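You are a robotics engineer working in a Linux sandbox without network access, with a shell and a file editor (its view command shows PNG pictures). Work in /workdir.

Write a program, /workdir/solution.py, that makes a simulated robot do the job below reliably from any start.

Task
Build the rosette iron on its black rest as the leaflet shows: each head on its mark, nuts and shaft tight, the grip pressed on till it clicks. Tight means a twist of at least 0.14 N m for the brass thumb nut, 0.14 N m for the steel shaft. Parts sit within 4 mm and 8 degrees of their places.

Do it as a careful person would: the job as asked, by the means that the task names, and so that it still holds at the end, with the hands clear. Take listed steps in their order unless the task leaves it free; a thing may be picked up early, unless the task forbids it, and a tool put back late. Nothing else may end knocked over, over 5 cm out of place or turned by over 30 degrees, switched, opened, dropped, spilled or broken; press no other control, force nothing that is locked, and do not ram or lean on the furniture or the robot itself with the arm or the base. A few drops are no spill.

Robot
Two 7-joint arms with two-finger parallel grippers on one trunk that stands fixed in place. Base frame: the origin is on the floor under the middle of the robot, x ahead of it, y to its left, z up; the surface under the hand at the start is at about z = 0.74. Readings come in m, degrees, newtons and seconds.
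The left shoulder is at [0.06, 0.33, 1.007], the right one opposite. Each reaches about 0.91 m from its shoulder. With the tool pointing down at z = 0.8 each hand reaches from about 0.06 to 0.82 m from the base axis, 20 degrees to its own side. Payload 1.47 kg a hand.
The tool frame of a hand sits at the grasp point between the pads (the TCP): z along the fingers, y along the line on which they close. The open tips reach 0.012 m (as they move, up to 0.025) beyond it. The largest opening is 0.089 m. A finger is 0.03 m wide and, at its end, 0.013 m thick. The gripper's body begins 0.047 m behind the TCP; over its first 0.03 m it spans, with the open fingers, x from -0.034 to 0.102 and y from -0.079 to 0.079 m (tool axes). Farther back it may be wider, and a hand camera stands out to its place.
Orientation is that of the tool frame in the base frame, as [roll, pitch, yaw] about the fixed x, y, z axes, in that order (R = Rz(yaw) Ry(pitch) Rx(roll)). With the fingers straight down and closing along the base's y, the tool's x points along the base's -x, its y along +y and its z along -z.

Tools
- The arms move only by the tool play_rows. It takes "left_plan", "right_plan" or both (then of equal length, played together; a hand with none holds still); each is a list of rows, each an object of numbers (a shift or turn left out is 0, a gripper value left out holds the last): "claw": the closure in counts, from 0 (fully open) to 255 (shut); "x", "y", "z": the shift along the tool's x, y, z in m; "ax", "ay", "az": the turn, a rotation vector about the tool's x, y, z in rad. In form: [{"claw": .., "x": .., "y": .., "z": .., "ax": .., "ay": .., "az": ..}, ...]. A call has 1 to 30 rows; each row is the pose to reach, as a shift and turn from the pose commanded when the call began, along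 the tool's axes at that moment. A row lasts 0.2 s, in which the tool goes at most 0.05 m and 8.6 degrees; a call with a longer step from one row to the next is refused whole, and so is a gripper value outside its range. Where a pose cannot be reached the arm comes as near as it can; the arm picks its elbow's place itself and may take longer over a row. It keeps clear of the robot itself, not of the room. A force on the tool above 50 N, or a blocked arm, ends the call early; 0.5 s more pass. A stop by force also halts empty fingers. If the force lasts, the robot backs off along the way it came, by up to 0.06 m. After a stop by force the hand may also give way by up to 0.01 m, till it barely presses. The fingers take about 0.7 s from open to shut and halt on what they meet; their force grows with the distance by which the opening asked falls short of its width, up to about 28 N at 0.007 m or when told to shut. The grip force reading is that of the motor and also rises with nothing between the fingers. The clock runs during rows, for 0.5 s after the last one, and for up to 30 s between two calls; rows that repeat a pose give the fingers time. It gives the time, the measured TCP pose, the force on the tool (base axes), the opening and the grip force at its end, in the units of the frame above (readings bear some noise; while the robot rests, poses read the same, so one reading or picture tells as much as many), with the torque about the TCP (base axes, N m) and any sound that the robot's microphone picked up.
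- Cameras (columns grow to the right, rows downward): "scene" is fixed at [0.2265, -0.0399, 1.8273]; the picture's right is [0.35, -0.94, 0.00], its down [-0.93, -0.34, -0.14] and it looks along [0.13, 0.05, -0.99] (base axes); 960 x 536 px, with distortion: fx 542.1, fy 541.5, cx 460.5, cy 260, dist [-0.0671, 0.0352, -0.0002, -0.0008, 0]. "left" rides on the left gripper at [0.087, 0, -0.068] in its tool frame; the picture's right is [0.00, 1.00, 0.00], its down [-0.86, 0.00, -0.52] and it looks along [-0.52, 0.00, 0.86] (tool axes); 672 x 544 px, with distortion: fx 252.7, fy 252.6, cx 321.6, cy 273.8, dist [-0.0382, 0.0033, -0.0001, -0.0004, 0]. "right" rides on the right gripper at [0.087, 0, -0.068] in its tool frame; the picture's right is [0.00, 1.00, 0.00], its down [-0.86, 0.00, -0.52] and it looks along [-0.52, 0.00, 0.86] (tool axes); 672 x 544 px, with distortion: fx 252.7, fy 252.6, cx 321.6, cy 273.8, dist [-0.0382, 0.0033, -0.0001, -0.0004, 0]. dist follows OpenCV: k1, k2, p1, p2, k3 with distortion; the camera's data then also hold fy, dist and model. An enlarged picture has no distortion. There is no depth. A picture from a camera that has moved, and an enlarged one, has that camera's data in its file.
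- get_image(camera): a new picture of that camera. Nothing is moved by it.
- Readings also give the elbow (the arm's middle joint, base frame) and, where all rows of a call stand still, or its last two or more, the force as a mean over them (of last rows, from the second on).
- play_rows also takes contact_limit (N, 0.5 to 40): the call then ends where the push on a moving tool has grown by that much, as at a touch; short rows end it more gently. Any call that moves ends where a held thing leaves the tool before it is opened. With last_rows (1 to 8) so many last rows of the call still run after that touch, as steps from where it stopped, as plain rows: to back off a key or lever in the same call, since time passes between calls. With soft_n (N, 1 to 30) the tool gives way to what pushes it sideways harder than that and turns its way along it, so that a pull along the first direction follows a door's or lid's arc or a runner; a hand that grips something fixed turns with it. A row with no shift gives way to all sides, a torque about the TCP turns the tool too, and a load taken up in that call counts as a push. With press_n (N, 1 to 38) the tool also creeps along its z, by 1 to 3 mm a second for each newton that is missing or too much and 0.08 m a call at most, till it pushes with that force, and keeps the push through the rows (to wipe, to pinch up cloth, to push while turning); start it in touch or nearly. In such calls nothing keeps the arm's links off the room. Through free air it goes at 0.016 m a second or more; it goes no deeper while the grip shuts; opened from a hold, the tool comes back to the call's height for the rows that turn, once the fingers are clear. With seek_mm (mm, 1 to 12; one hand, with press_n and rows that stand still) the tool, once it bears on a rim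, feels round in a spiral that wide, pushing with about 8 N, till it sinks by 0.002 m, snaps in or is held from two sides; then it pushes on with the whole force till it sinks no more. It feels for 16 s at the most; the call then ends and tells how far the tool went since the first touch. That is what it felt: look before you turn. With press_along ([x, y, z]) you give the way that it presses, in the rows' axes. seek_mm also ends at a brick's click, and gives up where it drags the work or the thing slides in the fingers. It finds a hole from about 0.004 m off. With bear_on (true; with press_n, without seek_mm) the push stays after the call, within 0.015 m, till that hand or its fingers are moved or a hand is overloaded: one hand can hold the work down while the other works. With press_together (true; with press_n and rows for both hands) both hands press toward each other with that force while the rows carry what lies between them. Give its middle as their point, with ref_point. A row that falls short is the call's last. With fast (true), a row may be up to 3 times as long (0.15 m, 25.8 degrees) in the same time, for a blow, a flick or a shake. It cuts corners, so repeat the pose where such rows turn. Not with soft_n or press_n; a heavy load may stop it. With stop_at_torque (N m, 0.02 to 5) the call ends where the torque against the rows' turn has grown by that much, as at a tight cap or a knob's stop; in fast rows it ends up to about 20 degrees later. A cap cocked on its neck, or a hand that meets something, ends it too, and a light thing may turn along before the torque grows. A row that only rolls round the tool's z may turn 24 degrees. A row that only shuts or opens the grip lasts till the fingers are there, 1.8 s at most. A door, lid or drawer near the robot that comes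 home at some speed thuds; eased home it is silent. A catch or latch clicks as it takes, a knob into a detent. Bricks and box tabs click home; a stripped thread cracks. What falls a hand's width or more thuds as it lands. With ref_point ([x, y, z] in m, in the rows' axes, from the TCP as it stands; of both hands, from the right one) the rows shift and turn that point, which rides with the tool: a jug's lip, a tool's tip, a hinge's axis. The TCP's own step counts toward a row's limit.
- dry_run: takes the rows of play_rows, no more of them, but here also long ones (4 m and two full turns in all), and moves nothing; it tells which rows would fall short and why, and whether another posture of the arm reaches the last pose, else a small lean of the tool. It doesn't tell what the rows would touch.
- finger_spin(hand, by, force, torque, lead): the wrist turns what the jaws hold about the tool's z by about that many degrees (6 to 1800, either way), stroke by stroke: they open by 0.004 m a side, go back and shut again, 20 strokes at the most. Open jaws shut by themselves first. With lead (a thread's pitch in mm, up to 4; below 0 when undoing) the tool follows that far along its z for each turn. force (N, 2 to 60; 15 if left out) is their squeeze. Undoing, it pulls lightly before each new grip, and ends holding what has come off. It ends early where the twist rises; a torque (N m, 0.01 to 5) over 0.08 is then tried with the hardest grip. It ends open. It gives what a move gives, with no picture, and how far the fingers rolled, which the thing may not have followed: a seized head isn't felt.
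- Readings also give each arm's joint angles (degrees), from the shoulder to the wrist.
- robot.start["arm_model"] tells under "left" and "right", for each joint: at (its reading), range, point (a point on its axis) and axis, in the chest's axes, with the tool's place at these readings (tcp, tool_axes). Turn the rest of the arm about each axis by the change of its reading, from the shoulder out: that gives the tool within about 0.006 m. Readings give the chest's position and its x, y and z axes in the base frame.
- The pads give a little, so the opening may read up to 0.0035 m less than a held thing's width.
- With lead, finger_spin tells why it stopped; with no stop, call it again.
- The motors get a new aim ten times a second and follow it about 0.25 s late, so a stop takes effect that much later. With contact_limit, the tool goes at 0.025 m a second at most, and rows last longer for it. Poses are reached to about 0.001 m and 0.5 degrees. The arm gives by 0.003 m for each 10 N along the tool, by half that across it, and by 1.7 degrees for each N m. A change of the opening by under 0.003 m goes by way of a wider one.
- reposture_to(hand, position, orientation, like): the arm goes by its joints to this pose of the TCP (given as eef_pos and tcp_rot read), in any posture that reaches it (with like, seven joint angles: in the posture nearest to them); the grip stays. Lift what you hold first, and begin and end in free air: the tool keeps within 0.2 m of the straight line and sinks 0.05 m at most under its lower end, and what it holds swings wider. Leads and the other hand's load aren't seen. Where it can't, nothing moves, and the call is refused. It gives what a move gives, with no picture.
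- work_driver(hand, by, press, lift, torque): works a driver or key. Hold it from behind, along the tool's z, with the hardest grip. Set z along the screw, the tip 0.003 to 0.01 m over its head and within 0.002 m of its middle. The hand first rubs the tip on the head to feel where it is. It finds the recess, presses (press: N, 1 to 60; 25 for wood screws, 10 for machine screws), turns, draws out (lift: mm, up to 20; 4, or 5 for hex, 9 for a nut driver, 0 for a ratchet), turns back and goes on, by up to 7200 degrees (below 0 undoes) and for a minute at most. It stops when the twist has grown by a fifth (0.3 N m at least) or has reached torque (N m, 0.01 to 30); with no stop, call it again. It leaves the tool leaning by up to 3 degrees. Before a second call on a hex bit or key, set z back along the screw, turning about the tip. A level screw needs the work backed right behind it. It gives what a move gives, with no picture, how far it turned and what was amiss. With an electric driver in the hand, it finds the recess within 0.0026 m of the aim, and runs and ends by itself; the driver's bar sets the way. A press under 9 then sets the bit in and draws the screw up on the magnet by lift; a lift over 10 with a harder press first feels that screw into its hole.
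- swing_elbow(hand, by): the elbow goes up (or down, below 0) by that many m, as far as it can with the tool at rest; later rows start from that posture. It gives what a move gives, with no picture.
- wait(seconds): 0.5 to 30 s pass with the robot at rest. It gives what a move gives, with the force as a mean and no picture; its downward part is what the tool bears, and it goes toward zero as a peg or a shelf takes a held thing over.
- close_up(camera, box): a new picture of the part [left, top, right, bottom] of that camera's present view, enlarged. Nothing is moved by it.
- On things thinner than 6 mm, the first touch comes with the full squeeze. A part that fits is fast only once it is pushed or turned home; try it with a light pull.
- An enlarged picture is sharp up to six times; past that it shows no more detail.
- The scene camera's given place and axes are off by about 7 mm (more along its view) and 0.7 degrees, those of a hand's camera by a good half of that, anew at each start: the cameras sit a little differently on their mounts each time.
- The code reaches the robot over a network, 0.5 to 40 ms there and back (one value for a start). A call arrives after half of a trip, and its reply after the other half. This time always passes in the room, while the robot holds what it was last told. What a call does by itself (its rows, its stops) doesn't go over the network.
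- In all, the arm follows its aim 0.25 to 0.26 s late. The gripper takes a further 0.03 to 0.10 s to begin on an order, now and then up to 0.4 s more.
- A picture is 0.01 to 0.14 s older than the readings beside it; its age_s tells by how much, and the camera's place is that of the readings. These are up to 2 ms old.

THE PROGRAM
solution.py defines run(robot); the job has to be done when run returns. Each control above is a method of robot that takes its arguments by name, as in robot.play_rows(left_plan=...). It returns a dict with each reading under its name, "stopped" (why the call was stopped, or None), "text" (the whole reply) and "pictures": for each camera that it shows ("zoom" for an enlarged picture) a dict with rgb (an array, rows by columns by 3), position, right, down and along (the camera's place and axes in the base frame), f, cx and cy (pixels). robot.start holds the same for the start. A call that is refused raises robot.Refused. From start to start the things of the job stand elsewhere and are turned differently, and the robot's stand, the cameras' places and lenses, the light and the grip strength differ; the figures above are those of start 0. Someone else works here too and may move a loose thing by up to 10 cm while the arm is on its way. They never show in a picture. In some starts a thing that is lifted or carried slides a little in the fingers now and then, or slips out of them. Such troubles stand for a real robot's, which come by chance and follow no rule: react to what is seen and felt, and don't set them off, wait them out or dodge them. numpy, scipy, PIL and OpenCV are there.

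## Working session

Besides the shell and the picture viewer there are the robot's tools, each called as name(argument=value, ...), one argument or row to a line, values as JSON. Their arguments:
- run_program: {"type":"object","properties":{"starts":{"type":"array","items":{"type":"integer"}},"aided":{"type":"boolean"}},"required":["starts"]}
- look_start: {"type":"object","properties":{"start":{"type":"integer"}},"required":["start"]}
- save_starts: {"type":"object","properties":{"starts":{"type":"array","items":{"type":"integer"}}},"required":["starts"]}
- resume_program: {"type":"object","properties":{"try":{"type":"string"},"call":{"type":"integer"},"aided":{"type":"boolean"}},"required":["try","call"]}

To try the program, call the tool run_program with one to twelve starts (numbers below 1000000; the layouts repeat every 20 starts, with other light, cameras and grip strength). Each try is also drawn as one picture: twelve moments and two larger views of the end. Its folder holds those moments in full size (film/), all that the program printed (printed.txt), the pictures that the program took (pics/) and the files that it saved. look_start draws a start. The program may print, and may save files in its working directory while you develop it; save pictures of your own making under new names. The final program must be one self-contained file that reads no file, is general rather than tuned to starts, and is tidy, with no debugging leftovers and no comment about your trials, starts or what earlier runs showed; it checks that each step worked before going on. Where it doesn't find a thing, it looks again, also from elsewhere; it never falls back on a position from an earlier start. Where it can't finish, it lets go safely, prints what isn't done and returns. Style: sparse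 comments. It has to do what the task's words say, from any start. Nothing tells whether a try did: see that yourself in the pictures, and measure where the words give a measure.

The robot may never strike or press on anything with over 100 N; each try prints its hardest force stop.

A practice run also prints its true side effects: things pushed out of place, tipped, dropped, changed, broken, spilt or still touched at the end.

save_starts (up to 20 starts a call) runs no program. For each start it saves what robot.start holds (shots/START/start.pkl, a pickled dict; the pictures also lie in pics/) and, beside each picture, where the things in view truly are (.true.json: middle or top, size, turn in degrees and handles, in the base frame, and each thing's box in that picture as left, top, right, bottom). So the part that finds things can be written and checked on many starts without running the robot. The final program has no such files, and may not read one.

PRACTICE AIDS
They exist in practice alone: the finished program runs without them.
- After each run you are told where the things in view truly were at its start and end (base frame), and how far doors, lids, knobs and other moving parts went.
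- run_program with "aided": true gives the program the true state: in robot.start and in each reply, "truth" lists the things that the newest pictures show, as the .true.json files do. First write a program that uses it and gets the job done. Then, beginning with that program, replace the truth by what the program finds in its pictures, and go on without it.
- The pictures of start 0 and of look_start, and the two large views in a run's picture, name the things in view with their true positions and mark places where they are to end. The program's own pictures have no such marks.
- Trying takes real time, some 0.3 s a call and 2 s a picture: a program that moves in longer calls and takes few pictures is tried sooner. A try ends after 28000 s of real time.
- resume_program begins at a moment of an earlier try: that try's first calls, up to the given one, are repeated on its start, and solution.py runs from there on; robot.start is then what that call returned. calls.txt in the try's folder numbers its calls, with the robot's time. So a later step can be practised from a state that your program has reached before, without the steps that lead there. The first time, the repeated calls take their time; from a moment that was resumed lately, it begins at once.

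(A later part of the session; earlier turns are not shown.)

```bash
cd /workdir; cat src/f_cell.py
```

```text
# ---------------------------------------------------------------- looking round

# how many, least match; in mm: height of the pinch, reach of the tips beyond it, opening before, width;
# tilts in degrees: up to which it drops onto its foot, at which it lies, from which it overturns, others after a fall
Part = namedtuple('Part', 'count least pinch depth opening width stands lies overturns falls')
PARTS = {'cross': Part(1, 0.35, 11, 4.7, 40, 20, 60, 150, 181, (15,)),
         **{kind: Part(1, 0.38, 32, 12, 36, 12, 33, 112, 181, (15,)) for kind in HEADS},
         'guard': Part(1, 0.36, 5, 3.3, 76, 56, 76, 90, 92, (20, 180, 160)),
         'grip': Part(1, 0.29, 58, 18, 48, 27, 5, 87, 181, (70, 105)),
         'shaft': Part(1, 0.32, 47, 9.3, 36, 13, 7, 95, 181, (78, 110)),
         'nut': Part(4, 0.26, 6, 4, 36, 21, 55, 90, 102, (25, 45, 135, 155, 180))}

# where along its axis a fallen part catches the eye, and how far from there it is sought, in mm
ANCHORS = {**dict.fromkeys(HEADS, ([7], 22)), 'cross': ([15], 54), 'guard': ([5], 14), 'grip': ([42], 14),
           'shaft': (range(14, 90, 14), 8)}


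class Cell:
    """The two arms, and what they have seen of the bench."""

    def __init__(self, robot):
        self.robot = robot
        self.arms = [Arm(robot, hand) for hand in ('left', 'right')]
        self.bench = None

    def set_up(self):
        for arm in self.arms:
            arm.reposture(pointing_down([0.44, arm.pose.p[1] + 0.08 * arm.side, 1.04], 90 * arm.side))
        self.bench = Bench(self.spot_rest())
        for arm, away in zip(self.arms, (0.34, -0.48)):
            arm.home = pointing_down([0.42, self.bench.rest.p[1] + away, 1.04], 0)
            arm.wall = self.bench.high[1] - 5 * MM
        for arm in self.arms[::-1]:
            self.take_turn(arm)
            self.set_camera(arm)
            for place in self.beat(arm):
                self.take_stock(self.look_over(arm, place, 0.35, -80 * arm.side))
        self.bench.rest = self.arms[0].rest

    def spot_rest(self):
        for shift in (0, -0.06, 0.12):
            for arm in self.arms:
                arm.move(Pose(arm.aim.p + [shift, 0, 0], arm.aim.R))
                rest = find_rest(arm.look(arm.aim.out(lattice(np.eye(3), 300, 300, 0, step=0.3) + [-0.1, 0, 0.3])))
                if rest is not None:
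                    return rest
        raise Trouble('the rest was not found')

    def set_camera(self, arm):
        rest, views = self.bench.rest, []
        yaw = arm.bearing(rest.p)
        corners = rest.out(lattice(np.eye(3), 80, 80, 0, step=0.08))
        for swing, lean, ahead, aside, height in ((-80, 0, 0, 0, 0.13), (-40, 0, 0, 0.1, 0.2), (0, 0, -0.07, 0, 0.26),
                                                  (0, 22, -0.03, 0, 0.17), (40, 0, 0, -0.1, 0.2), (80, 0, 0, 0, 0.13)):
            tool = pointing_down(rest.p + height * UP, yaw - swing * arm.side, lean)
            tool = Pose(tool.out([ahead, -aside * arm.side, 0]), tool.R)
            while arm.spare_reach(tool) < 0.02:
                tool.p -= 0.01 * unit((tool.p - arm.shoulder) * [1, 1, 0])
            self.travel(arm, tool, gap=0.088)
            views.append(arm.look(corners))
        arm.mount, arm.rest, _ = calibrate(views)

    def beat(self, arm, shift=0.0):
        """Places from over which an arm sees its side of the bench."""
        return [self.bench.rest.p + [dx - 0.04 + shift, (dy + shift) * arm.side, 0]
                for dx, dy in ((0, 0.09), (0.2, 0.09), (0.2, 0.33), (0, 0.33))]

    def take_turn(self, arm):
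        """Gets the other arm out of the way."""
        other = self.arms[arm is self.arms[0]]
        if np.linalg.norm(other.aim.p - other.home.p) > 0.01:
            self.travel(other, other.home)

    def lifted(self, arm, pose, z):
        pose = pose.raised(max(z - pose.p[2], 0))
        for _ in range(12):
            if arm.spare_reach(pose) < 0.008:
                pose.p -= 0.004 * unit((pose.p - arm.shoulder) * [1, 1, 0])
        return pose

    def travel(self, arm, goal, gap=None):
        """Up, across and down; by the joints where the elbow would not follow."""
        z = self.bench.headroom([arm.aim, *arm.path([goal])], arm.load)
        way = [self.lifted(arm, pose, z) for pose in (arm.aim, goal) if pose.p[2] < z - MM] + [goal]
        if not arm.follows(arm.path(way)):
            if arm.aim.p[2] < z + 0.04:
                arm.move(self.lifted(arm, arm.aim, z + 0.045), settle=0)
            arm.reposture(self.lifted(arm, goal, z + 0.045))
            way = [goal]
        arm.move(*way, gap=gap)

    def choose(self, arm, options, hull, without=None, make=lambda tool: tool):
        """The best of (cost, tool pose, or what make turns into one) that is in reach and has room."""
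        crowding, best = self.bench.crowding(hull, without), (CLASH, None)
        for cost, option in sorted(options, key=lambda option: option[0]):
            if cost >= best[0]:
                break
            tool = make(option)
            if tool is not None and abs(arm.twist(tool)) < 155 and arm.spare_reach(tool) > 0.008:
                cost += abs(arm.twist(tool)) / 100 + abs(arm.twist(tool) - arm.twist(arm.aim)) / 80 + crowding(tool)
                if cost < best[0] and arm.posture(tool) is not None:
                    best = cost, tool
        if best[1] is None:
            raise NoRoom(f'the {arm.hand} hand has no room or reach there')
        return best[1]

    def look_over(self, arm, place, distance, yaw):
        """A wide picture from above, with the hand near this yaw."""
        back = Pose(np.array([0.17 * distance, 0, -distance]) - arm.camera.p)
        options = []
        for swing, lean, share in product(range(-180, 180, 20), (0, 12, 24, -12), (0, 0.25, 0.5)):
            tool = pointing_down(place + share * (arm.home.p - place) * [1, 1, 0], yaw + swing, lean) * back
            cramped = max(0.3 - distances([tool.p], [arm.shoulder])[0, 0], 0)
            options.append((abs(swing) / 20 + abs(lean) / 3 + 100 * share + 80 * cramped, tool))
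        self.travel(arm, self.choose(arm, options, hand_hull(0.089, 0.02)))
        field = lattice(np.diag([0.8, 1, 1]), 100, 100, 0, step=0.1) * distance / 0.21
        return arm.look((arm.aim * back.inverse()).out(field))

    def take_stock(self, view, lost=None):
        """Brings the list of loose parts up to date with a picture; gives the odd places if lost stays lost."""
        bench = self.bench
        search = Search(view, bench)
        bench.note_ground(search)
        for thing in [t for t in bench.loose if view.sees(t.bounds(4 * MM)).all()]:
            spread = (2, 2, 0.01, 0.01, 0.01, 3) if thing.pose.tilt < 30 else (3, 3, 3, 4, 4, 4)
            thing.pose = fit([view], thing.shape, thing.pose, spread)[0]
            thing.score = search.belief(thing)
            if thing.score < 1:
                bench.loose.remove(thing)
        for kind in PARTS:
            if kind == 'nut':
                search.hide('brass', [t for t in bench.loose if t.kind == 'grip'] + list(bench.built.values()))
            if sum(thing.kind == kind for thing in bench.built.values()) < PARTS[kind].count:
                self.seek_standing(search, kind, False)
        if lost is None or not bench.lacks(lost):
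            return []
        search.ground |= search.on_rest
        self.seek_standing(search, lost, True)
        return self.seek_fallen(search, lost) if bench.lacks(lost) and lost != 'nut' else []

    def seek_standing(self, search, kind, on_rest):
        view, tries = search.view, PARTS[kind].count + 1 + 2 * (kind in Search.DISCS or on_rest)
        reach = {'nut': 4, 'shaft': 11}.get(kind, 7)
        for guess in search.guesses(kind, 12):
            place = view.on_plane(view.project(guess.p), self.bench.level(guess.p))
            rivals = self.rivals(Thing(kind, guess))
            if any(rival.kind == kind for rival in rivals):
                tries -= 1
            elif tries > 0 and self.bench.on_rest(place) == on_rest and not any(rival.score > 1.25 for rival in rivals):
                tries -= 1
                starts = scan([view], SHAPES[kind], [Pose(place, guess.R)], lattice(np.eye(3), reach, reach, 0), 2)
                spread = (6, 6, 0.5, 0.01, 0.01, 6) if kind == 'nut' else (6, 6, 3, 5, 5, 6)
                self.admit(search, Thing(kind, best_fit([view], SHAPES[kind], starts, spread, keep=1)[0]))

    def seek_fallen(self, search, kind):
        view, bench, part, shape = search.view, self.bench, PARTS[kind], SHAPES[kind]
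        known = bench.loose + list(bench.built.values())
        spots = search.patches(Search.DISCS[kind][0], known, 3) if kind in Search.DISCS else search.tangles(known, 4)
        anchors, reach = ANCHORS[kind]
        attitudes = shape.attitudes((0, part.lies, *part.falls), 12 if kind in HEADS else 8)
        found = []
        for place in spots:
            poses = [bench.lay(kind, Pose([*place, 0], R) * Pose(-z * MM * UP)) for R, z in product(attitudes, anchors)]
            poses = [pose for pose in poses if not (shape.period and view.edge_on(pose))]
            starts = scan([view], shape, poses, lattice(np.eye(3), reach, reach, 0, step=2 * MM), 8, 1.0)
            thing = Thing(kind, best_fit([view], shape, starts, (6, 6, 3, 8, 8, 8))[0])
            if not (shape.period and view.edge_on(thing.pose)) and not self.rivals(thing):
                found.append(thing)
        if found:
            self.admit(search, max(found, key=search.belief))
        return spots if bench.lacks(kind) else []

    def rivals(self, thing):
        return [other for other in self.bench.loose if other.covers(thing.middle, 4 * MM)]

    def admit(self, search, thing):
        thing.score, rivals = search.belief(thing), self.rivals(thing)
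        doubts = sum(other.kind == thing.kind and other.covers(thing.middle, 0.01) for other in self.bench.doubted)
        needed = max([1 + 0.3 * doubts] + [rival.score for rival in rivals])
        if thing.score > needed and search.view.sees(thing.bounds(0)).mean() > 0.9:
            self.bench.loose = [other for other in self.bench.loose if other not in rivals] + [thing]

    def look_for(self, arm, kind, places, yaw=None):
        """Looks over these places, and over whatever is odd there, till a part of this kind turns up."""
        yaw = split_turn(arm.aim.R)[0] if yaw is None else yaw
        known, seen = sum(thing.kind == kind for thing in self.bench.loose), np.zeros((0, 2))
        queue = [(np.array([*place[:2], BENCH]), 0.34) for place in places]
        while queue and self.bench.lacks(kind) and sum(thing.kind == kind for thing in self.bench.loose) <= known:
            place, distance = queue.pop(0)
            if distances(seen, [place]).min(initial=1) > (0.1 if distance > 0.3 else 0.03):
                seen = np.vstack([seen, place[:2]])
                with suppress(NoRoom):
                    odd = self.take_stock(self.look_over(arm, place, distance, yaw), kind)
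                    queue += [(np.r_[spot, BENCH], 0.24) for spot in odd[:2] if distance > 0.3]

    def candidates(self, kind):
        """The loose parts of this kind; it looks again if it knows of none."""
        for (shift, yaw), arm in product(((0.0, 80), (-0.05, -40), (0.07, 0)), self.arms[::1 if kind in HEADS else -1]):
            if not any(thing.kind == kind for thing in self.bench.loose):
                self.take_turn(arm)
                self.look_for(arm, kind, self.beat(arm, shift), yaw * arm.side)
        found = [thing for thing in self.bench.loose if thing.kind == kind]
        if not found:
            self.bench.doubted.clear()
            raise Lost(f'the {kind} was not found')
        return found
```

```bash
cd /workdir; cat src/g_hands.py
```

```text
# ---------------------------------------------------------------- handling parts

def grasp(kind, yaw, lean=0, shift=0, lift=0):
    """The tool's pose in the frame of the part that it is to hold."""
    part = PARTS[kind]
    back = (part.depth - lift) * MM - finger_tip(part.width * MM)
    return pointing_down(UP * part.pinch * MM, yaw, lean) * Pose([shift * MM, 0, back])


def levelled(pose):
    """The nearest pose that is upright or upside down."""
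    way = UP * np.sign(pose.R[2, 2])
    return Pose(pose.p, turn(np.cross(pose.R[:, 2], way)) @ pose.R)


def askew(hold):
    return 180 - hold.tilt


def releases(kind, hold):
    """(cost, tool pose) of letting a part go over the origin at each lean: upright if it can be, else as it lies best."""
    part, shape = PARTS[kind], SHAPES[kind]
    hull, cloud = hand_hull(part.width * MM + 0.012, part.width * MM), hold.out(shape.cloud[::3])
    margin = np.where(hull[:, 2] > 0.015, 1.5 * MM, 6 * MM)
    square = np.arctan2(hold.R[0, 2], -hold.R[2, 2]) / DEG
    options = []
    for lean in wrap(square + np.arange(0, 360, 4)):
        if abs(lean) < 72:
            tool = pointing_down([0, 0, 0], 0, lean)
            foot, held = (cloud @ tool.R[2]).min(), tool * hold
            drop, tilt = max(foot - (hull @ tool.R[2] - margin).min(), 0), held.tilt
            if tilt < part.stands:
                cost = tilt / 3
            elif tilt < part.overturns:
                cost = 75 + max(tilt - part.lies, (part.lies - tilt) * shape.height / 0.05) / 2
            else:
                cost = 160 + (180 - tilt) / 4
            tool.p -= [*held.out([0, 0, shape.height / 2])[:2], foot - drop]
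            options.append((cost + (drop / MM) ** 2 / 8 * (1 + 4 * (part.stands < 10)) + lean ** 2 / 500, tool))
    return options


@cache
def righting(kind, lean):
    """The cost of the best release after a grasp at this lean."""
    return min(cost for cost, _ in releases(kind, grasp(kind, 0, lean).inverse()))


class Handler(Cell):
    def fetch(self, kind, seat):
        """Takes a part of this kind so that it can be brought to the seat; stands it up or nearer first."""
        for _ in range(7):
            arm, thing = min(product(self.arms, self.candidates(kind)), key=lambda pair: self.effort(*pair, seat))
            self.take_turn(arm)
            self.examine(arm, thing, seat)
            try:
                self.pick(arm, thing, seat)
            except NoRoom:
                self.make_room(arm, thing, seat)
                continue
            if askew(arm.load.pose) < 28 and self.spare(arm, seat.p) > 0:
                with suppress(NoRoom):
                    self.placing(arm, seat)
                    return arm
            self.bench.shunned.append(thing.middle)
            self.set_down(arm, seat)
        raise Trouble(f'the {kind} could not be taken upright')

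    def spare(self, arm, place):
        """The arm's reach to spare over a place, less a safe distance from the other hand."""
        other = self.arms[arm is self.arms[0]]
        reach = arm.spare_reach(pointing_down([*place[:2], place[2] + 0.12], 0))
        return min(reach - 0.015, arm.side * (place[1] - other.home.p[1]) - 0.27)

    def effort(self, arm, thing, seat):
        here, there = self.spare(arm, thing.pose.p), self.spare(arm, seat.p)
        parked = np.linalg.norm(arm.aim.p - arm.home.p) < 0.01
        return (2 * (here < 0) - 20 * min(here, 0) + (there < 0) - 3 * min(here, there, 0.08) + 0.1 * parked
                + thing.pose.tilt / 100 + 1.5 * thing.failures.count(arm.hand) - 0.5 * min(thing.score, 1.5)
                - 5 * self.bench.on_rest(thing.middle) * (len(thing.failures) < 2))

    def plan_grasp(self, arm, thing, seat, leeway=0.0):
        """The grasp with room for the fingers that is most nearly square to the part."""
        kind, part, pose = thing.kind, PARTS[thing.kind], thing.pose.raised(leeway)
        uphill = np.arctan2(pose.R[2, 1], pose.R[2, 0]) / DEG
        yaws = np.arange(0, 360, 15) if abs(pose.tilt - 90) > 74 else [uphill, uphill + 180]
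        if kind == 'cross':
            yaws = np.arange(0, 360, 90)
        hull = hand_hull(part.opening * MM, part.width * MM)
        floor = thing.lowest + leeway + MM
        zs = np.arange(part.pinch - 12, part.pinch + 12, 0.5) * MM
        band = np.outer(zs[np.interp(zs, *thing.shape.profile.T, left=0, right=0) > (part.width / 2 - 0.4) * MM], UP)
        options = []
        for yaw, lean in product(yaws, range(-180, 180, 6)):
            tool = pose * grasp(kind, yaw, lean)
            if tool.tilt > 117:
                cost = righting(kind, lean) + min(abs(lean), 30) / 3 + 8 * (lean != 0) + (180 - tool.tilt) ** 2 / 300
                cost += 40 * sum(abs(wrap(split_turn(tool.R)[0] - hit, 180)) < 25 for hit in thing.blocked)
                if thing.shape.period == 360 and pose.tilt < 30:
                    cost += 40 * (abs(arm.twist(seat * grasp(kind, yaw))) > 140)
                options += [(cost + abs(shift) * (1.8 if tool.tilt > 160 else 0.8) + 12 * lift,
                             (yaw, lean, shift, lift * part.depth))
                            for shift, lift in product((0, -4, 4, -7, 7, -10, 10, -12, 12), (0, 0.2, 0.4, 0.6, 0.8))]

        def make(option):
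            hand = grasp(kind, *option)
            tool, (x, _, z) = pose * hand, hand.into(band).T
            covered = (np.abs(x) < 14 * MM) & (z < finger_tip(part.width * MM) - 2.5 * MM)
            if covered.sum() > 6 and tool.out(hull[hull[:, 2] > 0.015])[:, 2].min() > floor:
                cloud = hand.into(thing.shape.cloud)
                if not any(inside_hand(cloud, gap * MM).any() for gap in (part.width + 3, part.opening)):
                    return tool if arm.spare_reach(self.short_of(tool, thing)) > 0.008 else None
            return None
        return self.choose(arm, options, hull, thing, make)

    def short_of(self, tool, thing):
        """The pose from which the fingers go in."""
        top = max(thing.pose.out(thing.shape.cloud)[:, 2].max() + 0.01, BENCH + 0.05)
        lowest = tool.out([[-0.015, 0, 0.025], [0.015, 0, 0.025], [0.114, 0, -0.05]])[:, 2].min()
        return tool * Pose([0, 0, (top - lowest) / tool.R[2, 2]])

    def examine(self, arm, thing, seat):
        """Measures a loose part in a picture from above and one from where the fingers would go in."""
        part, yaw = PARTS[thing.kind], split_turn(arm.aim.R)[0]
        thing.failures.append(arm.hand)
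        with suppress(NoRoom):
            yaw = split_turn(self.plan_grasp(arm, thing, seat, 0.005).R)[0]
        wide = self.look_over(arm, thing.middle, 0.27, yaw)
        self.take_stock(wide)
        if thing in self.bench.loose:
            try:
                above = self.short_of(self.plan_grasp(arm, thing, seat, 0.005), thing)
                self.travel(arm, above, gap=part.opening * MM)
            except NoRoom:
                self.look_over(arm, thing.middle, 0.22, yaw + 120)
            pose, score = self.measure([wide, arm.look(thing.bounds(0.012))], thing)
            if score > 0.85 * part.least:
                thing.pose = pose
                return
            self.bench.doubt(thing)
        self.look_for(arm, thing.kind, [thing.middle])
        raise Trouble(f'the {thing.kind} is not where it was')

    def measure(self, views, thing):
        """Fits a loose part to two views; a nut or the guard may lie any way up."""
        kind, shape = thing.kind, thing.shape
        shifts = lattice(np.eye(3), 7.5, 7.5, 7.5, step=1.5 * MM)
        if self.bench.on_rest(thing.middle):
            shifts = np.vstack([shifts + far * unit(views[0].eye.p - thing.middle) for far in np.arange(0, 0.07, 0.012)])
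        guesses = [[thing.pose]]
        if kind in ('nut', 'guard'):
            tilts = (PARTS[kind].lies, *PARTS[kind].falls) if kind == 'nut' else ()
            groups = [[R] for R in shape.attitudes((0, 180), 360)] + [shape.attitudes([t], 20) for t in tilts if t < 180]
            guesses += [[Pose(thing.middle, R) * Pose(-UP * shape.height / 2) for R in group] for group in groups]
        elif thing.pose.tilt > 30:
            hinge = unit(np.cross(UP, thing.pose.R[:, 2]))
            lying = turn(hinge * (PARTS[kind].lies - thing.pose.tilt) * DEG) @ thing.pose.R
            guesses.append([Pose(thing.middle, lying) * Pose(-UP * shape.height / 2)])
        found = []
        for poses in guesses:
            starts = poses[:1] + scan(views, shape, poses, shifts, 2 if len(poses) == 1 else 4, 0.7)
            pose, score = best_fit(views, shape, starts, (4, 4, 4, 8, 8, 8), keep=2)
            if 90 - abs(pose.tilt - 90) < (10 if kind == 'nut' else 2):
                pose, score = fit(views, shape, levelled(pose), (2, 2, 2, 0.01, 0.01, 3), blurs=(0.7, 0.5, 0.35, 0.22))
            found.append((pose, score))
        expected = 180 * any(thing.covers(place, 0.01) for place in self.bench.overturned)
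        bias = 0.04 if kind == 'nut' else 0.015
        return max(found, key=lambda pair: pair[1] + bias * (abs(pair[0].tilt - expected) < 1))

    def pick(self, arm, thing, seat):
        part = PARTS[thing.kind]
        tool = self.plan_grasp(arm, thing, seat)
        above = self.short_of(tool, thing)
        if not self.go_near(arm, above, part.opening * MM):
            if fit([arm.look(thing.bounds(0.012))], thing.shape, thing.pose, (1, 1, 1, 2, 2, 2))[1] < 0.6 * part.least:
                raise Trouble(f'the {thing.kind} has moved')
        if arm.touch(tool, 4, 4 * MM):
            if np.linalg.norm(arm.pose.p - tool.p) > 2 * MM:
                thing.blocked.append(split_turn(tool.R)[0])
                arm.move(above, step=0.02)
                raise Trouble(f'the fingers met something beside the {thing.kind}')
            arm.move(arm.aim.raised(1.5 * MM), settle=0)
        arm.grip()
        if abs(arm.gap - part.width * MM) > 3.5 * MM:
            arm.grip(part.opening * MM)
            arm.move(above, step=0.02)
            self.bench.doubt(thing)
            self.look_for(arm, thing.kind, [thing.middle])
            raise Trouble(f'the fingers missed the {thing.kind}')
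        hold = arm.pose.inverse() * thing.pose
        pinch = hold.out(UP * part.pinch * MM)
        R = turn(np.cross(hold.R[:, 2], unit(hold.R[:, 2] * [1, 0, 1]))) @ hold.R
        self.bench.loose = [other for other in self.bench.loose
                            if other is not thing and (other.kind != thing.kind or part.count > 1)]
        arm.load = Thing(thing.kind, Pose([pinch[0], arm.jaws[1], pinch[2]], R) * Pose(-UP * part.pinch * MM))
        arm.trail = [thing.middle]

    def make_room(self, arm, thing, seat):
        """Pushes a part out of a tight place, or else takes its nearest neighbour away."""
        if len(thing.failures) < 5:
            with suppress(NoRoom):
                return self.push(arm, thing, *self.plan_push(arm, thing))
        neighbours = [other for other in self.bench.loose if other is not thing and other.covers(thing.middle, 0.1)]
        if not neighbours:
            raise NoRoom(f'the {arm.hand} hand cannot get at the {thing.kind}')
        other = min(neighbours, key=lambda other: np.hypot(*(other.middle - thing.middle)[:2]) - other.shape.height / 2)
        self.examine(arm, other, seat)
        self.pick(arm, other, seat)
        self.bench.shunned += [other.middle, thing.middle]
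        self.set_down(arm, seat)

    def plan_push(self, arm, thing, length=0.045):
        """Where the shut fingers start, just behind the part, and where they end."""
        hull, cloud = hand_hull(0, 0), thing.pose.out(thing.shape.cloud[::3])
        room, crowding = self.bench.elbow_room(thing), self.bench.crowding(hull, thing)
        options, ends = [], {}
        for heading in range(0, 360, 15):
            way = np.r_[polar(1, heading * DEG), 0]
            free = [self.bench.grid.read(room, cloud + share * length * way).min() for share in (0.2, 0.5, 1, 1.3)]
            if min(free) == 0:
                continue
            for swing, lean, rise in product(range(0, 360, 45), (0, 20, 40), (2 * MM, 7 * MM, 15 * MM)):
                tool = pointing_down([0, 0, 0], heading + swing, lean)
                hand = tool.out(hull)
                tool.p += thing.middle * [1, 1, 0] + UP * (thing.lowest + rise - hand[:, 2].min())
                tool.p -= hand[hand[:, 2] < hand[:, 2].min() + 3 * MM].mean(0) * [1, 1, 0]
                hand = tool.out(hull)
                hand = hand[hand[:, 2] < cloud[:, 2].max() + 2 * MM]
                if thing.lowest + rise < cloud[:, 2].max() - 4 * MM:
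                    tool.p -= way * ((hand @ way).max() - (cloud @ way).min() + 3 * MM)
                    cost = 2000 * max(0.05 - min(free[2:]), 0) + rise / MM + lean / 4 + 6 * (swing % 90 > 0)
                    options.append((cost, (tool, way * (length + 3 * MM))))

        def make(option):
            tool, shift = option
            ends[tool] = Pose(tool.p + shift, tool.R)
            passing = [tool.raised(0.02), Pose(tool.p + shift / 2, tool.R), ends[tool]]
            return tool if all(crowding(pose) < CLASH and arm.spare_reach(pose) > 0.01 for pose in passing) else None
        start = self.choose(arm, options, hull, thing, make)
        return start, ends[start]

    def push(self, arm, thing, start, end):
        self.travel(arm, start.raised(0.06), gap=0.0)
        if not arm.touch(start, 3, 4 * MM) or arm.pose.p[2] < start.p[2] + 2 * MM:
            arm.move(arm.aim.raised(MM), settle=0)
            arm.touch(Pose([*end.p[:2], arm.aim.p[2]], end.R), 8, 4 * MM)
        back = 3 * MM * unit(start.p - end.p)
        arm.move(Pose(arm.aim.p + back, end.R), Pose(arm.aim.p + back + 0.06 * UP, end.R), step=0.02)
        self.bench.loose.remove(thing)
        self.look_for(arm, thing.kind, [thing.middle + end.p - start.p])
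        for other in self.bench.loose:
            if other.kind == thing.kind and other.covers(thing.middle, 0.06):
                other.failures = thing.failures

    def go_near(self, arm, tool, gap=None):
        """Straight to a pose if it is close by, else by way of free air; tells whether it was close."""
        near = distances([tool.p], [arm.aim.p])[0, 0] < 0.015 and np.linalg.norm(turn_of(tool.R @ arm.aim.R.T)) < 20 * DEG
        if near:
            arm.move(tool, gap=gap)
        else:
            self.travel(arm, tool, gap)
        return near

    def placing(self, arm, seat):
        """The seat, turned by the part's symmetry to suit the wrist."""
        hold, width = arm.load.pose, PARTS[arm.load.kind].width * MM
        clear = seat.raised(4 * MM)
        options = [(0, clear.spun(yaw) * hold.inverse()) for yaw in range(0, 360, arm.load.shape.period or 15)]
        return (self.choose(arm, options, hand_hull(width + 0.012, width)) * hold).raised(-4 * MM)

    def present(self, arm, seat, height, around):
        """Brings the load over its seat and takes a picture of both."""
        self.go_near(arm, (seat * arm.load.pose.inverse()).raised(height))
        held = Thing(arm.load.kind, arm.pose * arm.load.pose)
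        view = arm.look(np.vstack([held.bounds(8 * MM), held.bounds(0) - 0.025 * UP, around]))
        self.check_hold(arm, view)
        return view

    def check_hold(self, arm, view):
        """Finds how the load lies in the fingers; it may have slid and swung about the pads."""
        load, part, axes = arm.load, PARTS[arm.load.kind], view.tool.R
        pose, score = fit([view], load.shape, view.tool * load.pose, (0.8, 0.5, 0.4, 0.5, 0.7, 2), axes)
        pinch = Pose(load.pose.out(UP * part.pinch * MM))
        swung = [view.tool * pinch * Pose([0, 0, 0], turn([0, pitch * DEG, 0])) * pinch.inverse() * load.pose
                 for pitch in range(-24, 25, 4)]
        slide = min(load.shape.height / MM / 2, 18)
        shifts = lattice(axes, 5 + slide * abs(axes[2, 0]), 0, slide + 3) - slide * MM * UP
        slid, slid_score = best_fit([view], load.shape, scan([view], load.shape, swung, shifts, 5), (3, 0.5, 3, 0.5, 4, 2), axes)
        if slid_score > 1.15 * score + 0.02:
            pose, score = slid, slid_score
        load.score = score / part.least
        if load.score < 0.6:
            raise Trouble(f'the {load.kind} does not lie in the fingers as it was taken')
        load.pose = view.tool.inverse() * pose
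        if askew(load.pose) < 10:
            arm.jaws[1] += 0.5 * (load.pose.out(UP * part.pinch * MM)[1] - arm.jaws[1])

    def insert(self, arm, seat, joint, nudges):
        """Lowers the load onto its mate; gives the height over the seat that it got to."""
        hold = arm.load.pose
        for nudge in nudges:
            tool = Pose(seat.p + [*nudge, 0], seat.R) * hold.inverse()
            arm.move(tool.raised(max(arm.aim.p[2] - tool.p[2], joint.entry + 3 * MM)))
            for limit in (3, 4, 5):
                arm.touch(tool.raised(joint.low - 2 * MM), limit, 2 * MM)
                height = (arm.pose * hold).p[2] - seat.p[2]
                if height < joint.high or arm.reading('wrist_force')[2] > 2 and height > joint.entry - 2.5 * MM:
                    break
            if height < joint.high:
                break
            arm.move(tool.raised(max(height, joint.entry) + 3 * MM), step=0.02, settle=0)
        return height

    def release(self, arm):
        """Lets go and rises clear of the part."""
        thing, arm.load = Thing(arm.load.kind, arm.pose * arm.load.pose), None
        arm.grip(PARTS[thing.kind].width * MM + 0.012)
        self.withdraw(arm, thing)
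        return thing

    def withdraw(self, arm, thing):
        away = self.short_of(arm.aim, thing) * Pose([0, 0, -0.012])
        if arm.aim.into(away.p)[2] < 0:
            arm.move(self.lifted(arm, away, 0), step=0.025)

    def plan_set_down(self, arm, seat):
        """The tool's pose for letting the load go at a free place; if not upright, where it can be taken aslant."""
        load, part = arm.load, PARTS[arm.load.kind]
        takers = [other for other in self.arms if self.spare(other, seat.p) > 0]
        hull = hand_hull(part.width * MM + 0.012, part.width * MM)
        crowding = self.bench.crowding(hull)

        def allowed(place):
            far = distances([place], [arm.shoulder])[0, 0] > 0.36
            return far and self.spare(arm, place) > 0.01 and any(self.spare(other, place) > 0.01 for other in takers)

        def make(option):
            spot, swing, tool = option
            tool = upright(spot, arm.bearing(spot) + swing) * tool
            held = tool * load.pose
            again = pointing_down(spot + 0.042 * UP, np.arctan2(held.R[1, 2], held.R[0, 2]) / DEG, -30)
            if held.tilt > part.stands and (abs(arm.twist(again)) > 125 or arm.spare_reach(again) < 0.045
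                                            or crowding(again) > CLASH or arm.posture(again) is None):
                return None
            return tool if arm.spare_reach(tool * Pose([0, 0, -0.07])) > 0.01 else None

        spots = self.bench.free_spots(arm.aim.p, max(load.shape.reach, load.shape.height / 3), allowed)
        options = [(cost + k / 2, (spot, swing, tool)) for (cost, tool), (k, spot), swing
                   in product(releases(load.kind, load.pose), enumerate(spots), range(-150, 151, 30))]
        return self.choose(arm, options, hull, make=make)

    def set_down(self, arm, seat):
        load = arm.load
        for _ in range(3):
            tool, hold = self.plan_set_down(arm, seat), load.pose
            self.travel(arm, tool.raised(0.05))
            with suppress(Trouble):
                self.check_hold(arm, arm.look(Thing(load.kind, arm.pose * hold).bounds(0.02)))
            if np.linalg.norm(turn_of(load.pose.R @ hold.R.T)) < 3 * DEG:
                break
        arm.touch(tool.raised(-0.008), 3, 2 * MM)
        if load.score > 0.6 and Thing(load.kind, arm.pose * load.pose).lowest > self.bench.level(tool.p) + 0.012:
            self.bench.shunned.append(tool.p)
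            load.score = 0
            arm.move(tool.raised(0.05), step=0.02)
            raise Trouble(f'something is in the way of the {load.kind}')
        thing = self.release(arm)
        self.bench.overturned = [thing.middle] * bool(thing.pose.tilt > PARTS[thing.kind].overturns)
        if thing.pose.tilt < 5:
            self.bench.loose.append(Thing(thing.kind, levelled(thing.pose)))
        else:
            self.look_for(arm, thing.kind, [thing.middle])
```

```bash
cd /workdir; cat src/h_job.py; cat src/z_dev.py
```

```text
# ---------------------------------------------------------------- the leaflet's steps

SHOULDER, CROSS_TOP, HUB_TOP, GUARD_SEAT, GRIP_SEAT = 0.046, 0.004, 0.018, 0.048, 0.059
NUDGES = [np.zeros((1, 2)), np.vstack([[0, 0], polar(1.3 * MM, np.arange(0, 360, 90) * DEG)]),
          polar(2.2 * MM, np.arange(30, 360, 60) * DEG)]

# heights over the seat: where the part first meets its mate, and between which it has gone on
Joint = namedtuple('Joint', 'entry low high')
JOINTS = {kind: Joint(*np.array(heights) * MM) for kind, heights in {
    **dict.fromkeys(HEADS, (4, -3, 1.8)), 'cross': (20, -3, 2), 'nut': (16, 3.2, 9), 'shaft': (12, 2, 9),
    'guard': (47, -3, 2), 'grip': (43, -3, 20)}.items()}

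NUT_PITCH, NUT_TURNS, SHAFT_PITCH, SHAFT_TURNS = 1.0 * MM, 6, 1.25 * MM, 4
PUSH, LIFT, SNUG, TIGHT = 14, 6, 0.1, 0.2


def kind_of_part(name):
    return name.split()[-1]


class Job(Handler):
    def __init__(self, robot):
        super().__init__(robot)
        self.started, self.fast = set(), set()

    def mates(self, name):
        return {'cross': HEADS, 'nut': name.split()[:1], 'shaft': ['cross'], 'guard': ['shaft'],
                'grip': ['shaft']}.get(kind_of_part(name), [])

    def seat(self, name, arm):
        """Where a part ends up, from what is known of its mates."""
        kind, mates = kind_of_part(name), [self.bench.built[mate].pose for mate in self.mates(name)]
        if kind in HEADS:
            return arm.rest * SEATS[kind]
        if kind == 'cross':
            studs = np.array([complex(*pose.p[:2]) for pose in mates])
            yaw = np.angle(-((studs - studs.mean()) ** 4).sum()) / 4 / DEG
            return upright([studs.mean().real, studs.mean().imag, POCKETS + SHOULDER], yaw)
        height = {'nut': CROSS_TOP, 'shaft': HUB_TOP, 'guard': HUB_TOP + GUARD_SEAT, 'grip': HUB_TOP + GRIP_SEAT}[kind]
        return upright([*mates[0].out(0.1 * UP * (kind in ('guard', 'grip')))[:2], POCKETS + SHOULDER + height])

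    def locate(self, view, name, spread=(1, 1, 0.2, 0.2, 0.2, 2)):
        """Refreshes the pose of a part that is already built in; tells whether it was seen."""
        thing = self.bench.built[name]
        pose, score = fit([view], thing.shape, thing.pose, spread, blurs=(1.0, 0.6, 0.35, 0.22))
        if score > 0.6 * PARTS[thing.kind].least:
            thing.pose = pose
        return thing.pose is pose

    def nearest_arm(self, thing, seat):
        arm = min(self.arms, key=lambda arm: self.effort(arm, thing, seat))
        self.take_turn(arm)
        return arm

    def sits(self, thing, seat):
        off, joint = seat.inverse() * thing.pose, JOINTS[thing.kind]
        square = thing.kind not in HEADS or abs(wrap(off.yaw, thing.shape.period)) < 4
        upright_enough = off.tilt < (2.5 if thing.shape.period else 8)
        return square and upright_enough and np.hypot(*off.p[:2]) < 3 * MM and joint.low - MM < off.p[2] < joint.high + MM

    def place(self, name):
        """Puts a part onto its mates and sees that it sits there."""
        kind, bench = kind_of_part(name), self.bench
        seat = self.seat(name, self.arms[0])
        there = [thing for thing in bench.loose if thing.kind == kind and thing.covers(seat.p, 3 * MM)]
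        if there:
            arm = self.nearest_arm(there[0], seat)
            self.examine(arm, there[0], seat)
            if self.sits(there[0], self.seat(name, arm)):
                bench.loose.remove(there[0])
                bench.built[name] = there[0]
                return
        arm = self.fetch(kind, seat)
        seat = self.lower(arm, name)
        thing = self.release(arm)
        view = arm.look(thing.bounds(8 * MM))
        heights = np.arange(thing.pose.p[2], seat.p[2], -2 * MM)[1:] if kind == 'grip' else []
        starts = [thing.pose] + [upright([*seat.p[:2], z]) for z in heights]
        thing.pose, score = best_fit([view], thing.shape, starts, (1.5, 1.5, 0.5, 2, 2, 4))
        if score < 0.6 * PARTS[kind].least or not self.sits(thing, seat):
            bench.loose.append(thing)
            raise Trouble(f'the {kind} does not sit in its place')
        thing.pose = upright([*thing.pose.p[:2], (seat if thing.shape.period else thing.pose).p[2]], thing.pose.yaw)
        bench.built[name] = thing

    def lower(self, arm, name):
        """Brings the load to its seat and gives the seat; the hand still holds it."""
        kind = arm.load.kind
        joint, mates = JOINTS[kind], self.mates(name)
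        for nudges in NUDGES:
            seat = self.placing(arm, self.seat(name, arm))
            things = [self.bench.built[mate] for mate in mates] or [Thing(kind, seat)]
            view = self.present(arm, seat, joint.entry + 0.034, np.vstack([thing.bounds(0) for thing in things]))
            for mate in mates:
                self.locate(view, mate)
            if askew(arm.load.pose) > 32 or abs(arm.gap - PARTS[kind].width * MM) > 5 * MM:
                raise Trouble(f'the {kind} has shifted in the fingers')
            seat = self.placing(arm, self.seat(name, arm))
            self.arms[0].clicked = self.arms[1].clicked = False
            height = self.insert(arm, seat, joint, nudges)
            if joint.low < height < joint.high:
                return seat
            arm.move(arm.aim.raised(max(joint.entry + 0.01 - height, 0.002)), step=0.02, settle=0)
            if kind == 'nut' and height < joint.low:
                arm.load.pose = arm.load.pose * Pose(UP * arm.load.shape.height, np.diag([1.0, -1, -1]))
                raise Trouble('the nut did not catch the thread; it may be upside down')
        raise Trouble(f'the {kind} did not go on')

    def straddle(self, name, height, width, lean=0, shift=0, orbit=0):
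        """Brings an open hand round a built part, the tips about this height over its seat."""
        thing = self.bench.built[name]
        arm = self.nearest_arm(thing, thing.pose)
        thing.failures.append(arm.hand)
        hand = pointing_down([0, 0, 0], 0, lean) * Pose(np.array([shift, 0, 4 * MM - finger_tip(width)]) - arm.jaws)
        opening, seat = width + 0.01, self.seat(name, arm).raised(height + 4 * MM)

        def make(yaw):
            ends = [seat.spun(yaw - way) * hand for way in (0, orbit)]
            roomy = all(arm.spare_reach(self.short_of(tool, thing)) > 0.01 and abs(arm.twist(tool)) < 150 for tool in ends)
            return ends[0] if roomy and arm.posture(ends[1]) is not None else None

        now = split_turn(arm.aim.R)[0]
        options = [(abs(swing) / 200, now + swing) for swing in range(-180, 180, 15)]
        swept = [(hand.inverse() * upright([0, 0, 0], -share * orbit) * hand).out(BODY) for share in (0, 0.33, 0.67, 1)]
        tool = self.choose(arm, options, np.vstack(swept), thing, make)
        self.go_near(arm, self.short_of(tool, thing) * Pose([0, 0, -0.012]), opening)
        view = arm.look(np.vstack([self.bench.built[other].bounds(0) for other in (name, *self.mates(name))]))
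        for mate in self.mates(name):
            self.locate(view, mate)
        centre = self.seat(name, arm).p + UP * (height + 4 * MM)
        tool = Pose(tool.p + centre - seat.p, tool.R)
        above = self.short_of(tool, thing)
        arm.move(above)
        if arm.touch(tool, 5, 3 * MM) and np.linalg.norm(arm.pose.p - tool.p) > 1.5 * MM:
            arm.move(above, step=0.02)
            raise Trouble(f'the fingers did not get round the {thing.kind}')
        thing.failures.pop()
        span = (arm.twist(tool) - orbit, arm.twist(tool)) if lean else (-150, 150)
        return arm, Stance(centre, hand.inverse().p, np.round(hand.R.T @ -UP, 9), opening, *span)

    def run_down(self, arm, stance, degrees, pitch):
        strokes = int(np.ceil(degrees / 300))
        for _ in range(strokes):
            if arm.drive(stance, degrees / strokes, 24, PUSH, pitch, SNUG):
                break

    def pull_tight(self, arm, stance, stroke, push):
        """Turns on slowly till the twist is felt, and felt again at once."""
        for limit in [TIGHT] * 3 + [0.85 * TIGHT] * 5:
            if arm.drive(stance, stroke, stroke / 26, push, 0, limit) and arm.drive(stance, 39, 3, push, 0, limit):
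                return
        raise Trouble('the thread does not come tight')

    def head_error(self, arm, head):
        """How far a head is turned off its mark, anticlockwise."""
        thing = self.bench.built[head]
        view = arm.look(thing.bounds(3 * MM))
        spun = [thing.pose.spun(yaw) for yaw in range(0, thing.shape.period, 3)]
        starts = scan([view], thing.shape, spun, lattice(np.eye(3), 1, 1, 0))
        pose, score = best_fit([view], thing.shape, starts, (1, 1, 0.2, 0.2, 0.2, 4))
        if score < 0.2:
            raise Trouble(f'the {head} head is not seen')
        thing.pose = pose
        return wrap(pose.yaw - arm.rest.yaw, thing.shape.period)

    def true_up(self, arm, head, stance):
        """Turns a head onto its mark by its loose nut, which it follows when slightly lifted."""
        error, follows = self.head_error(arm, head) - 0.8, 1.0
        for _ in range(8):
            if abs(error) < 2.2:
                break
            stroke = np.clip(error / follows, -130, 50)
            stance = stance._replace(centre=np.r_[self.bench.built[head].pose.p[:2], stance.centre[2]])
            arm.drive(stance, stroke, max(3, abs(stroke) / 25), -LIFT, 0, SNUG if stroke > 0 else None)
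            before, error = error, self.head_error(arm, head) - 0.8
            follows = np.clip((before - error) / stroke, 0.7 * follows, 1)

    def tighten_nut(self, name):
        """The head tends to turn along, so it is turned back before the nut is pulled tight."""
        head, nut = name.split()[0], self.bench.built[name]
        arm, stance = self.straddle(name, 4 * MM, PARTS['nut'].width * MM)
        if name not in self.started:
            self.started.add(name)
            self.run_down(arm, stance, 360 * NUT_TURNS - 80, NUT_PITCH)
        for _ in range(4):
            self.true_up(arm, head, stance)
            self.pull_tight(arm, stance, 108, PUSH)
            if abs(self.head_error(arm, head)) < 4:
                self.fast.add(name)
                break
            arm.drive(stance, -70, 4, PUSH)
        nut.pose = self.seat(name, arm)
        self.withdraw(arm, nut)
        if name not in self.fast:
            raise Trouble(f'the {head} head does not stay on its mark')

    def tighten_shaft(self, name):
        """Runs it down by the stem, then takes the knurled foot from aslant, where the fingers have more purchase."""
        shaft = self.bench.built[name]
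        arm, stance = self.straddle(name, 42 * MM, PARTS['shaft'].width * MM)
        self.run_down(arm, stance, 360 * SHAFT_TURNS + 360, SHAFT_PITCH)
        shaft.pose = self.seat(name, arm)
        self.withdraw(arm, shaft)
        arm, stance = self.straddle(name, 4 * MM, 23 * MM, -36, 7 * MM, 54)
        self.pull_tight(arm, stance, 54, 0)
        self.fast.add(name)
        self.withdraw(arm, shaft)

    def press_grip(self, name):
        """Presses on the grip's top, unless it has already clicked home in the fingers."""
        grip = self.bench.built[name]
        if self.clicked() and grip.pose.p[2] < self.seat(name, self.arms[0]).p[2] + 3 * MM:
            self.fast.add(name)
            return
        arm = self.nearest_arm(grip, grip.pose)
        seat = self.seat(name, arm)
        top = pointing_down(seat.p + UP * (grip.shape.height + finger_tip(0)), split_turn(arm.aim.R)[0])
        self.go_near(arm, top.raised(JOINTS['grip'].high + 0.012))
        arm.grip()
        for force in (6, 12, 20):
            felt = arm.touch(top.raised(-0.018), force, MM)
            if felt and abs(arm.pose.p[2] - top.p[2]) < 3 * MM and (self.clicked() or force == 20):
                self.fast.add(name)
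                break
        arm.move(top.raised(0.04), step=0.02)
        if name not in self.fast:
            raise Trouble('the grip did not click home')

    def clicked(self):
        return any(arm.clicked for arm in self.arms)

    def steps(self):
        """(what, method, part, where it is noted once done), in the leaflet's order."""
        built, fast = self.bench.built, self.fast
        steps = [(f'the {kind} head on its mark', self.place, kind, built) for kind in HEADS]
        steps += [('the cross on the studs', self.place, 'cross', built)]
        for head in sorted(HEADS, key=lambda kind: self.spare(self.arms[1], (self.bench.rest * SEATS[kind]).p)):
            steps += [(f'a nut on the {head} head', self.place, f'{head} nut', built),
                      (f'the nut on the {head} head tight', self.tighten_nut, f'{head} nut', fast)]
        return steps + [('the shaft on the cross', self.place, 'shaft', built),
                        ('the shaft tight', self.tighten_shaft, 'shaft', fast),
                        ('the guard on the shaft', self.place, 'guard', built),
                        ('the grip on the shaft', self.place, 'grip', built),
                        ('the grip pressed home', self.press_grip, 'grip', fast)]

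    def recover(self, name):
        """Frees the hands after a trouble, and looks for what has fallen."""
        for arm in self.arms:
            if arm.load:
                load, arm.load = arm.load, None
                arm.grip()
                if arm.gap > 3 * MM:
                    arm.load = load
                    self.set_down(arm, self.bench.rest)
                else:
                    self.after_fall(arm, name, Thing(load.kind, arm.pose * load.pose))

    def after_fall(self, arm, name, thing):
        bench, kind = self.bench, thing.kind
        start, end = arm.trail[0], thing.middle
        if bench.on_rest(end, 0.06):
            view = self.look_over(arm, bench.rest.p, 0.27, split_turn(arm.aim.R)[0])
            seat = upright(self.seat(name, arm).p, thing.pose.yaw)
            rise = JOINTS[kind].entry / 2
            starts = scan([view], thing.shape, [seat.raised(rise)], lattice(np.eye(3), 4, 4, rise / MM + 2))
            self.admit(Search(view, bench), Thing(kind, best_fit([view], thing.shape, starts, (3, 3, 3, 4, 4, 6))[0]))
            if 'cross' not in bench.built:
                self.check_heads(arm, view)
            self.take_stock(view, kind)
        if bench.lacks(kind):
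            self.look_for(arm, kind, [start + share * (end - start) for share in (0.1, 0.55, 1, 1.4)])

    def check_heads(self, arm, view):
        for kind in [kind for kind in HEADS if kind in self.bench.built]:
            head = self.bench.built[kind]
            if not (self.locate(view, kind, (2, 2, 0.5, 2, 2, 4)) and self.sits(head, self.seat(kind, arm))):
                self.bench.loose.append(self.bench.built.pop(kind))

    def build(self):
        """Works through the steps; gives those that are not done."""
        steps, failures = self.steps(), Counter()
        while todo := [step for step in steps if step[2] not in step[3]]:
            what, method, name, _ = todo[0]
            if failures[what] >= 14:
                break
            try:
                self.recover(name)
                method(name)
            except Exception as trouble:
                print(f'{what}: {trouble}')
                failures[what] += 7 if isinstance(trouble, Lost) else 1
        return [step[0] for step in todo]

    def clear_hands(self):
        for arm in self.arms:
            for _ in range(2):
                with suppress(Exception):
                    if arm.load:
                        self.set_down(arm, self.bench.rest)
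            with suppress(Exception):
                if arm.load:
                    arm.touch(arm.aim.raised(BENCH - arm.aim.p[2]), 3, 4 * MM)
                    self.release(arm)
            for _ in range(2):
                with suppress(Exception):
                    if np.linalg.norm(arm.aim.p - arm.home.p) > 0.01:
                        self.travel(arm, arm.home)


def run(robot):
    job = Job(robot)
    for _ in range(3):
        try:
            job.set_up()
            break
        except Exception as trouble:
            print(f'Looking round: {trouble}')
    else:
        print('Not done: no part of the iron is built.')
        return
    left = job.build()
    job.clear_hands()
    print(f'Not done: {"; ".join(left)}.' if left else 'The iron is built.')


# ================= development only
import pickle, time, traceback, sys, builtins
np.set_printoptions(precision=2, suppress=True, linewidth=200)
class Halt(BaseException): pass
class Dev:
    cap = 2400; out = None; views = []; t = 0; truth = []; n = 0
def say(*a):
    if Dev.out is None: Dev.out = open('trace.txt', 'w')
    builtins.print(f'[{Dev.n} {Dev.t:.0f}]', *a, file=Dev.out, flush=True)
def ps(p): return f'{np.round(p.p * 1000, 1)} yaw {p.yaw:.1f} tilt {p.tilt:.1f}'
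class Spy:
    def __init__(s, robot): s.r = robot; s.start = robot.start; s.Refused = robot.Refused
    def __getattr__(s, name):
        def f(**kw):
            try: r = getattr(s.r, name)(**kw)
            except s.Refused as e: say('REFUSED', name, str(e)[:300]); raise
            Dev.n += 1; Dev.t = r.get('t', Dev.t)
            if Dev.t > Dev.cap: raise Halt
            if 'truth' in r and r['truth']: Dev.truth = r['truth']
            h = kw.get('hand') or ('left' if 'left_plan' in kw else 'right' if 'right_plan' in kw else None)
            extra = ' | '.join(x for x in r['text'].split('\n') if not x.startswith(('t:', 'left_', 'right_', 'chest', 'left joints', 'right joints', 'stops so', 'truth')))
            if h and name != 'dry_run':
                o = {k: v for k, v in kw.items() if not k.endswith('_plan') and k not in ('hand', 'like', 'position', 'orientation', 'ref_point')}
                say('    ', h[0], name, len(kw.get(h + '_plan', [])), o or '', np.round(np.array(r[h + '_eef_pos']) * 1000, 1), r[h + '_tcp_rot'], 'F', r[h + '_wrist_force'], 'Mz', r[h + '_moment'][2], 'gap', r[h + '_finger_gap'], 'q', np.round(r[h + '_joint angles']).astype(int).tolist(), extra[:330].replace('the force on the tool changed by as much as was asked', 'TOUCH').replace('; the commanded pose now lies on the row\'s line, as far along as the tool', ''))
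            return r
        return f
def hook(cls, name, after=None, before=None):
    old = getattr(cls, name) if isinstance(cls, type) else cls[name]
    def new(*a, **k):
        if before: before(*a, **k)
        r = old(*a, **k)
        if after: after(r, *a, **k)
        return r
    if isinstance(cls, type): setattr(cls, name, new)
    else: cls[name] = new
def truth_of(kind, pose):
    c = pose.out([0, 0, SHAPES[kind].height / 2]); T = [t for t in Dev.truth if kind in t['name']]
    if not T: return ''
    t = min(T, key=lambda t: np.linalg.norm(c - t['centre']))
    return f"ERR {np.round((c - t['centre']) * 1000, 1)} tyaw {wrap(t['yaw'] + 90 - pose.yaw, SHAPES[kind].period or 1e-9):.1f} ttilt {t['tilt']}"
def note_view(v, arm, points):
    v.n = Dev.n
    fr = sys._getframe(2)
    Dev.views.append(dict(n=Dev.n, hand=arm.hand, tag=fr.f_code.co_name, pic={k: x for k, x in v.picture.items() if k != 'rgb'}, tool=(v.tool.p, v.tool.R), gap=v.gap, mount=arm.mount, gain=arm.gain,
        load=arm.load and (arm.load.kind, arm.load.pose.p, arm.load.pose.R), truth=Dev.truth, built={k: (t.kind, t.pose.p, t.pose.R) for k, t in (JOB[0].bench.built if JOB[0].bench else {}).items()},
        loose=[(t.kind, t.pose.p, t.pose.R, t.score) for t in (JOB[0].bench.loose if JOB[0].bench else [])], rest=arm.rest and (arm.rest.p, arm.rest.R)))
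    say('  look', arm.hand, fr.f_code.co_name, 'f', v.f)
    pickle.dump(Dev.views, open('views.pkl', 'wb'))
JOB = []
hook(Arm, 'look', note_view)
hook(Job, '__init__', lambda r, s, robot: JOB.append(s))
hook(globals(), 'calibrate', lambda r, v: say('CAL', r[0][:3] * 1e3, r[0][3:] / DEG, ps(r[1]), 'rms', round(r[2] * 1e3, 3)))
hook(Cell, 'take_stock', lambda r, s, v, lost=None: say('  stock', lost, len(r), ', '.join(f'{t.kind} {t.pose.p[0]:.3f} {t.pose.p[1]:.3f} t{t.pose.tilt:.0f} {t.score:.2f}' for t in s.bench.loose if lost in (None, t.kind))) or lost and say('  LOST', lost, 'truth', [(t['centre'], t['tilt']) for t in Dev.truth if lost in t['name'] and abs(t['centre'][2] - 0.805) > 0.0005], 'known', [(np.round(t.middle, 3).tolist(), round(t.pose.tilt), round(t.score, 2)) for t in s.bench.loose if t.kind == lost]))
hook(Handler, 'measure', lambda r, s, v, t: say('  measure', t.kind, ps(r[0]), f'score {r[1]:.2f}', truth_of(t.kind, r[0])))
hook(Handler, 'pick', lambda r, s, arm, *a: say('  picked', arm.hand, arm.load.kind, ps(arm.load.pose), 'lean', round(180 - arm.aim.tilt)))
hook(Handler, 'release', lambda r, s, arm: say('  released', r.kind, ps(r.pose), 'lean', round(180 - arm.aim.tilt)))
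hook(Handler, 'check_hold', lambda r, s, arm, v: say('  hold', arm.load.kind, ps(arm.load.pose), f'score {arm.load.score:.2f}', truth_of(arm.load.kind, v.tool * arm.load.pose)), lambda s, arm, v: say('  prior', ps(arm.load.pose)))
hook(Handler, 'insert', lambda r, s, arm, seat, *a: say('  inserted', arm.load.kind, round(r * 1e3, 1)), lambda s, arm, seat, *a: say('  insert at', ps(seat)))
hook(Job, 'locate', lambda r, s, v, name, *a: say('  locate', name, r, ps(s.bench.built[name].pose), f'score {match(v, s.bench.built[name].shape, s.bench.built[name].pose):.2f}', truth_of(s.bench.built[name].kind, s.bench.built[name].pose)))
hook(Job, 'sits', lambda r, s, t, seat: say('  sits', r, t.kind, ps(seat.inverse() * t.pose), truth_of(t.kind, t.pose)))
hook(Job, 'head_error', lambda r, s, arm, head: say('  HEAD', head, arm.hand[0], round(r, 1), [(t['yaw']) for t in Dev.truth if np.hypot(*(np.array(t['centre'][:2]) - s.bench.built[head].pose.p[:2])) < 0.012]))
for _m in ('place', 'tighten_nut', 'tighten_shaft', 'press_grip'):
    hook(Job, _m, lambda r, s, name: say('DONE', name, f'cpu {time.process_time():.0f}'), lambda s, name, _m=_m: say('STEP', _m, name))
import builtins
def print(*a):
    e = sys.exc_info()[1]
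    if e is not None and not isinstance(e, Halt):
        say('TROUBLE', *a)
        if not isinstance(e, Trouble): say(traceback.format_exc())
    builtins.print(f'[{Dev.n}]', *[str(x)[:110] for x in a])
_run = run
def run(robot):
    try:
        _run(Spy(robot))
    except Halt:
        print('halted')
    except BaseException:
        say(traceback.format_exc()); raise
    finally:
        print('t', Dev.t, 'calls', Dev.n, 'cpu', round(time.process_time()))
```

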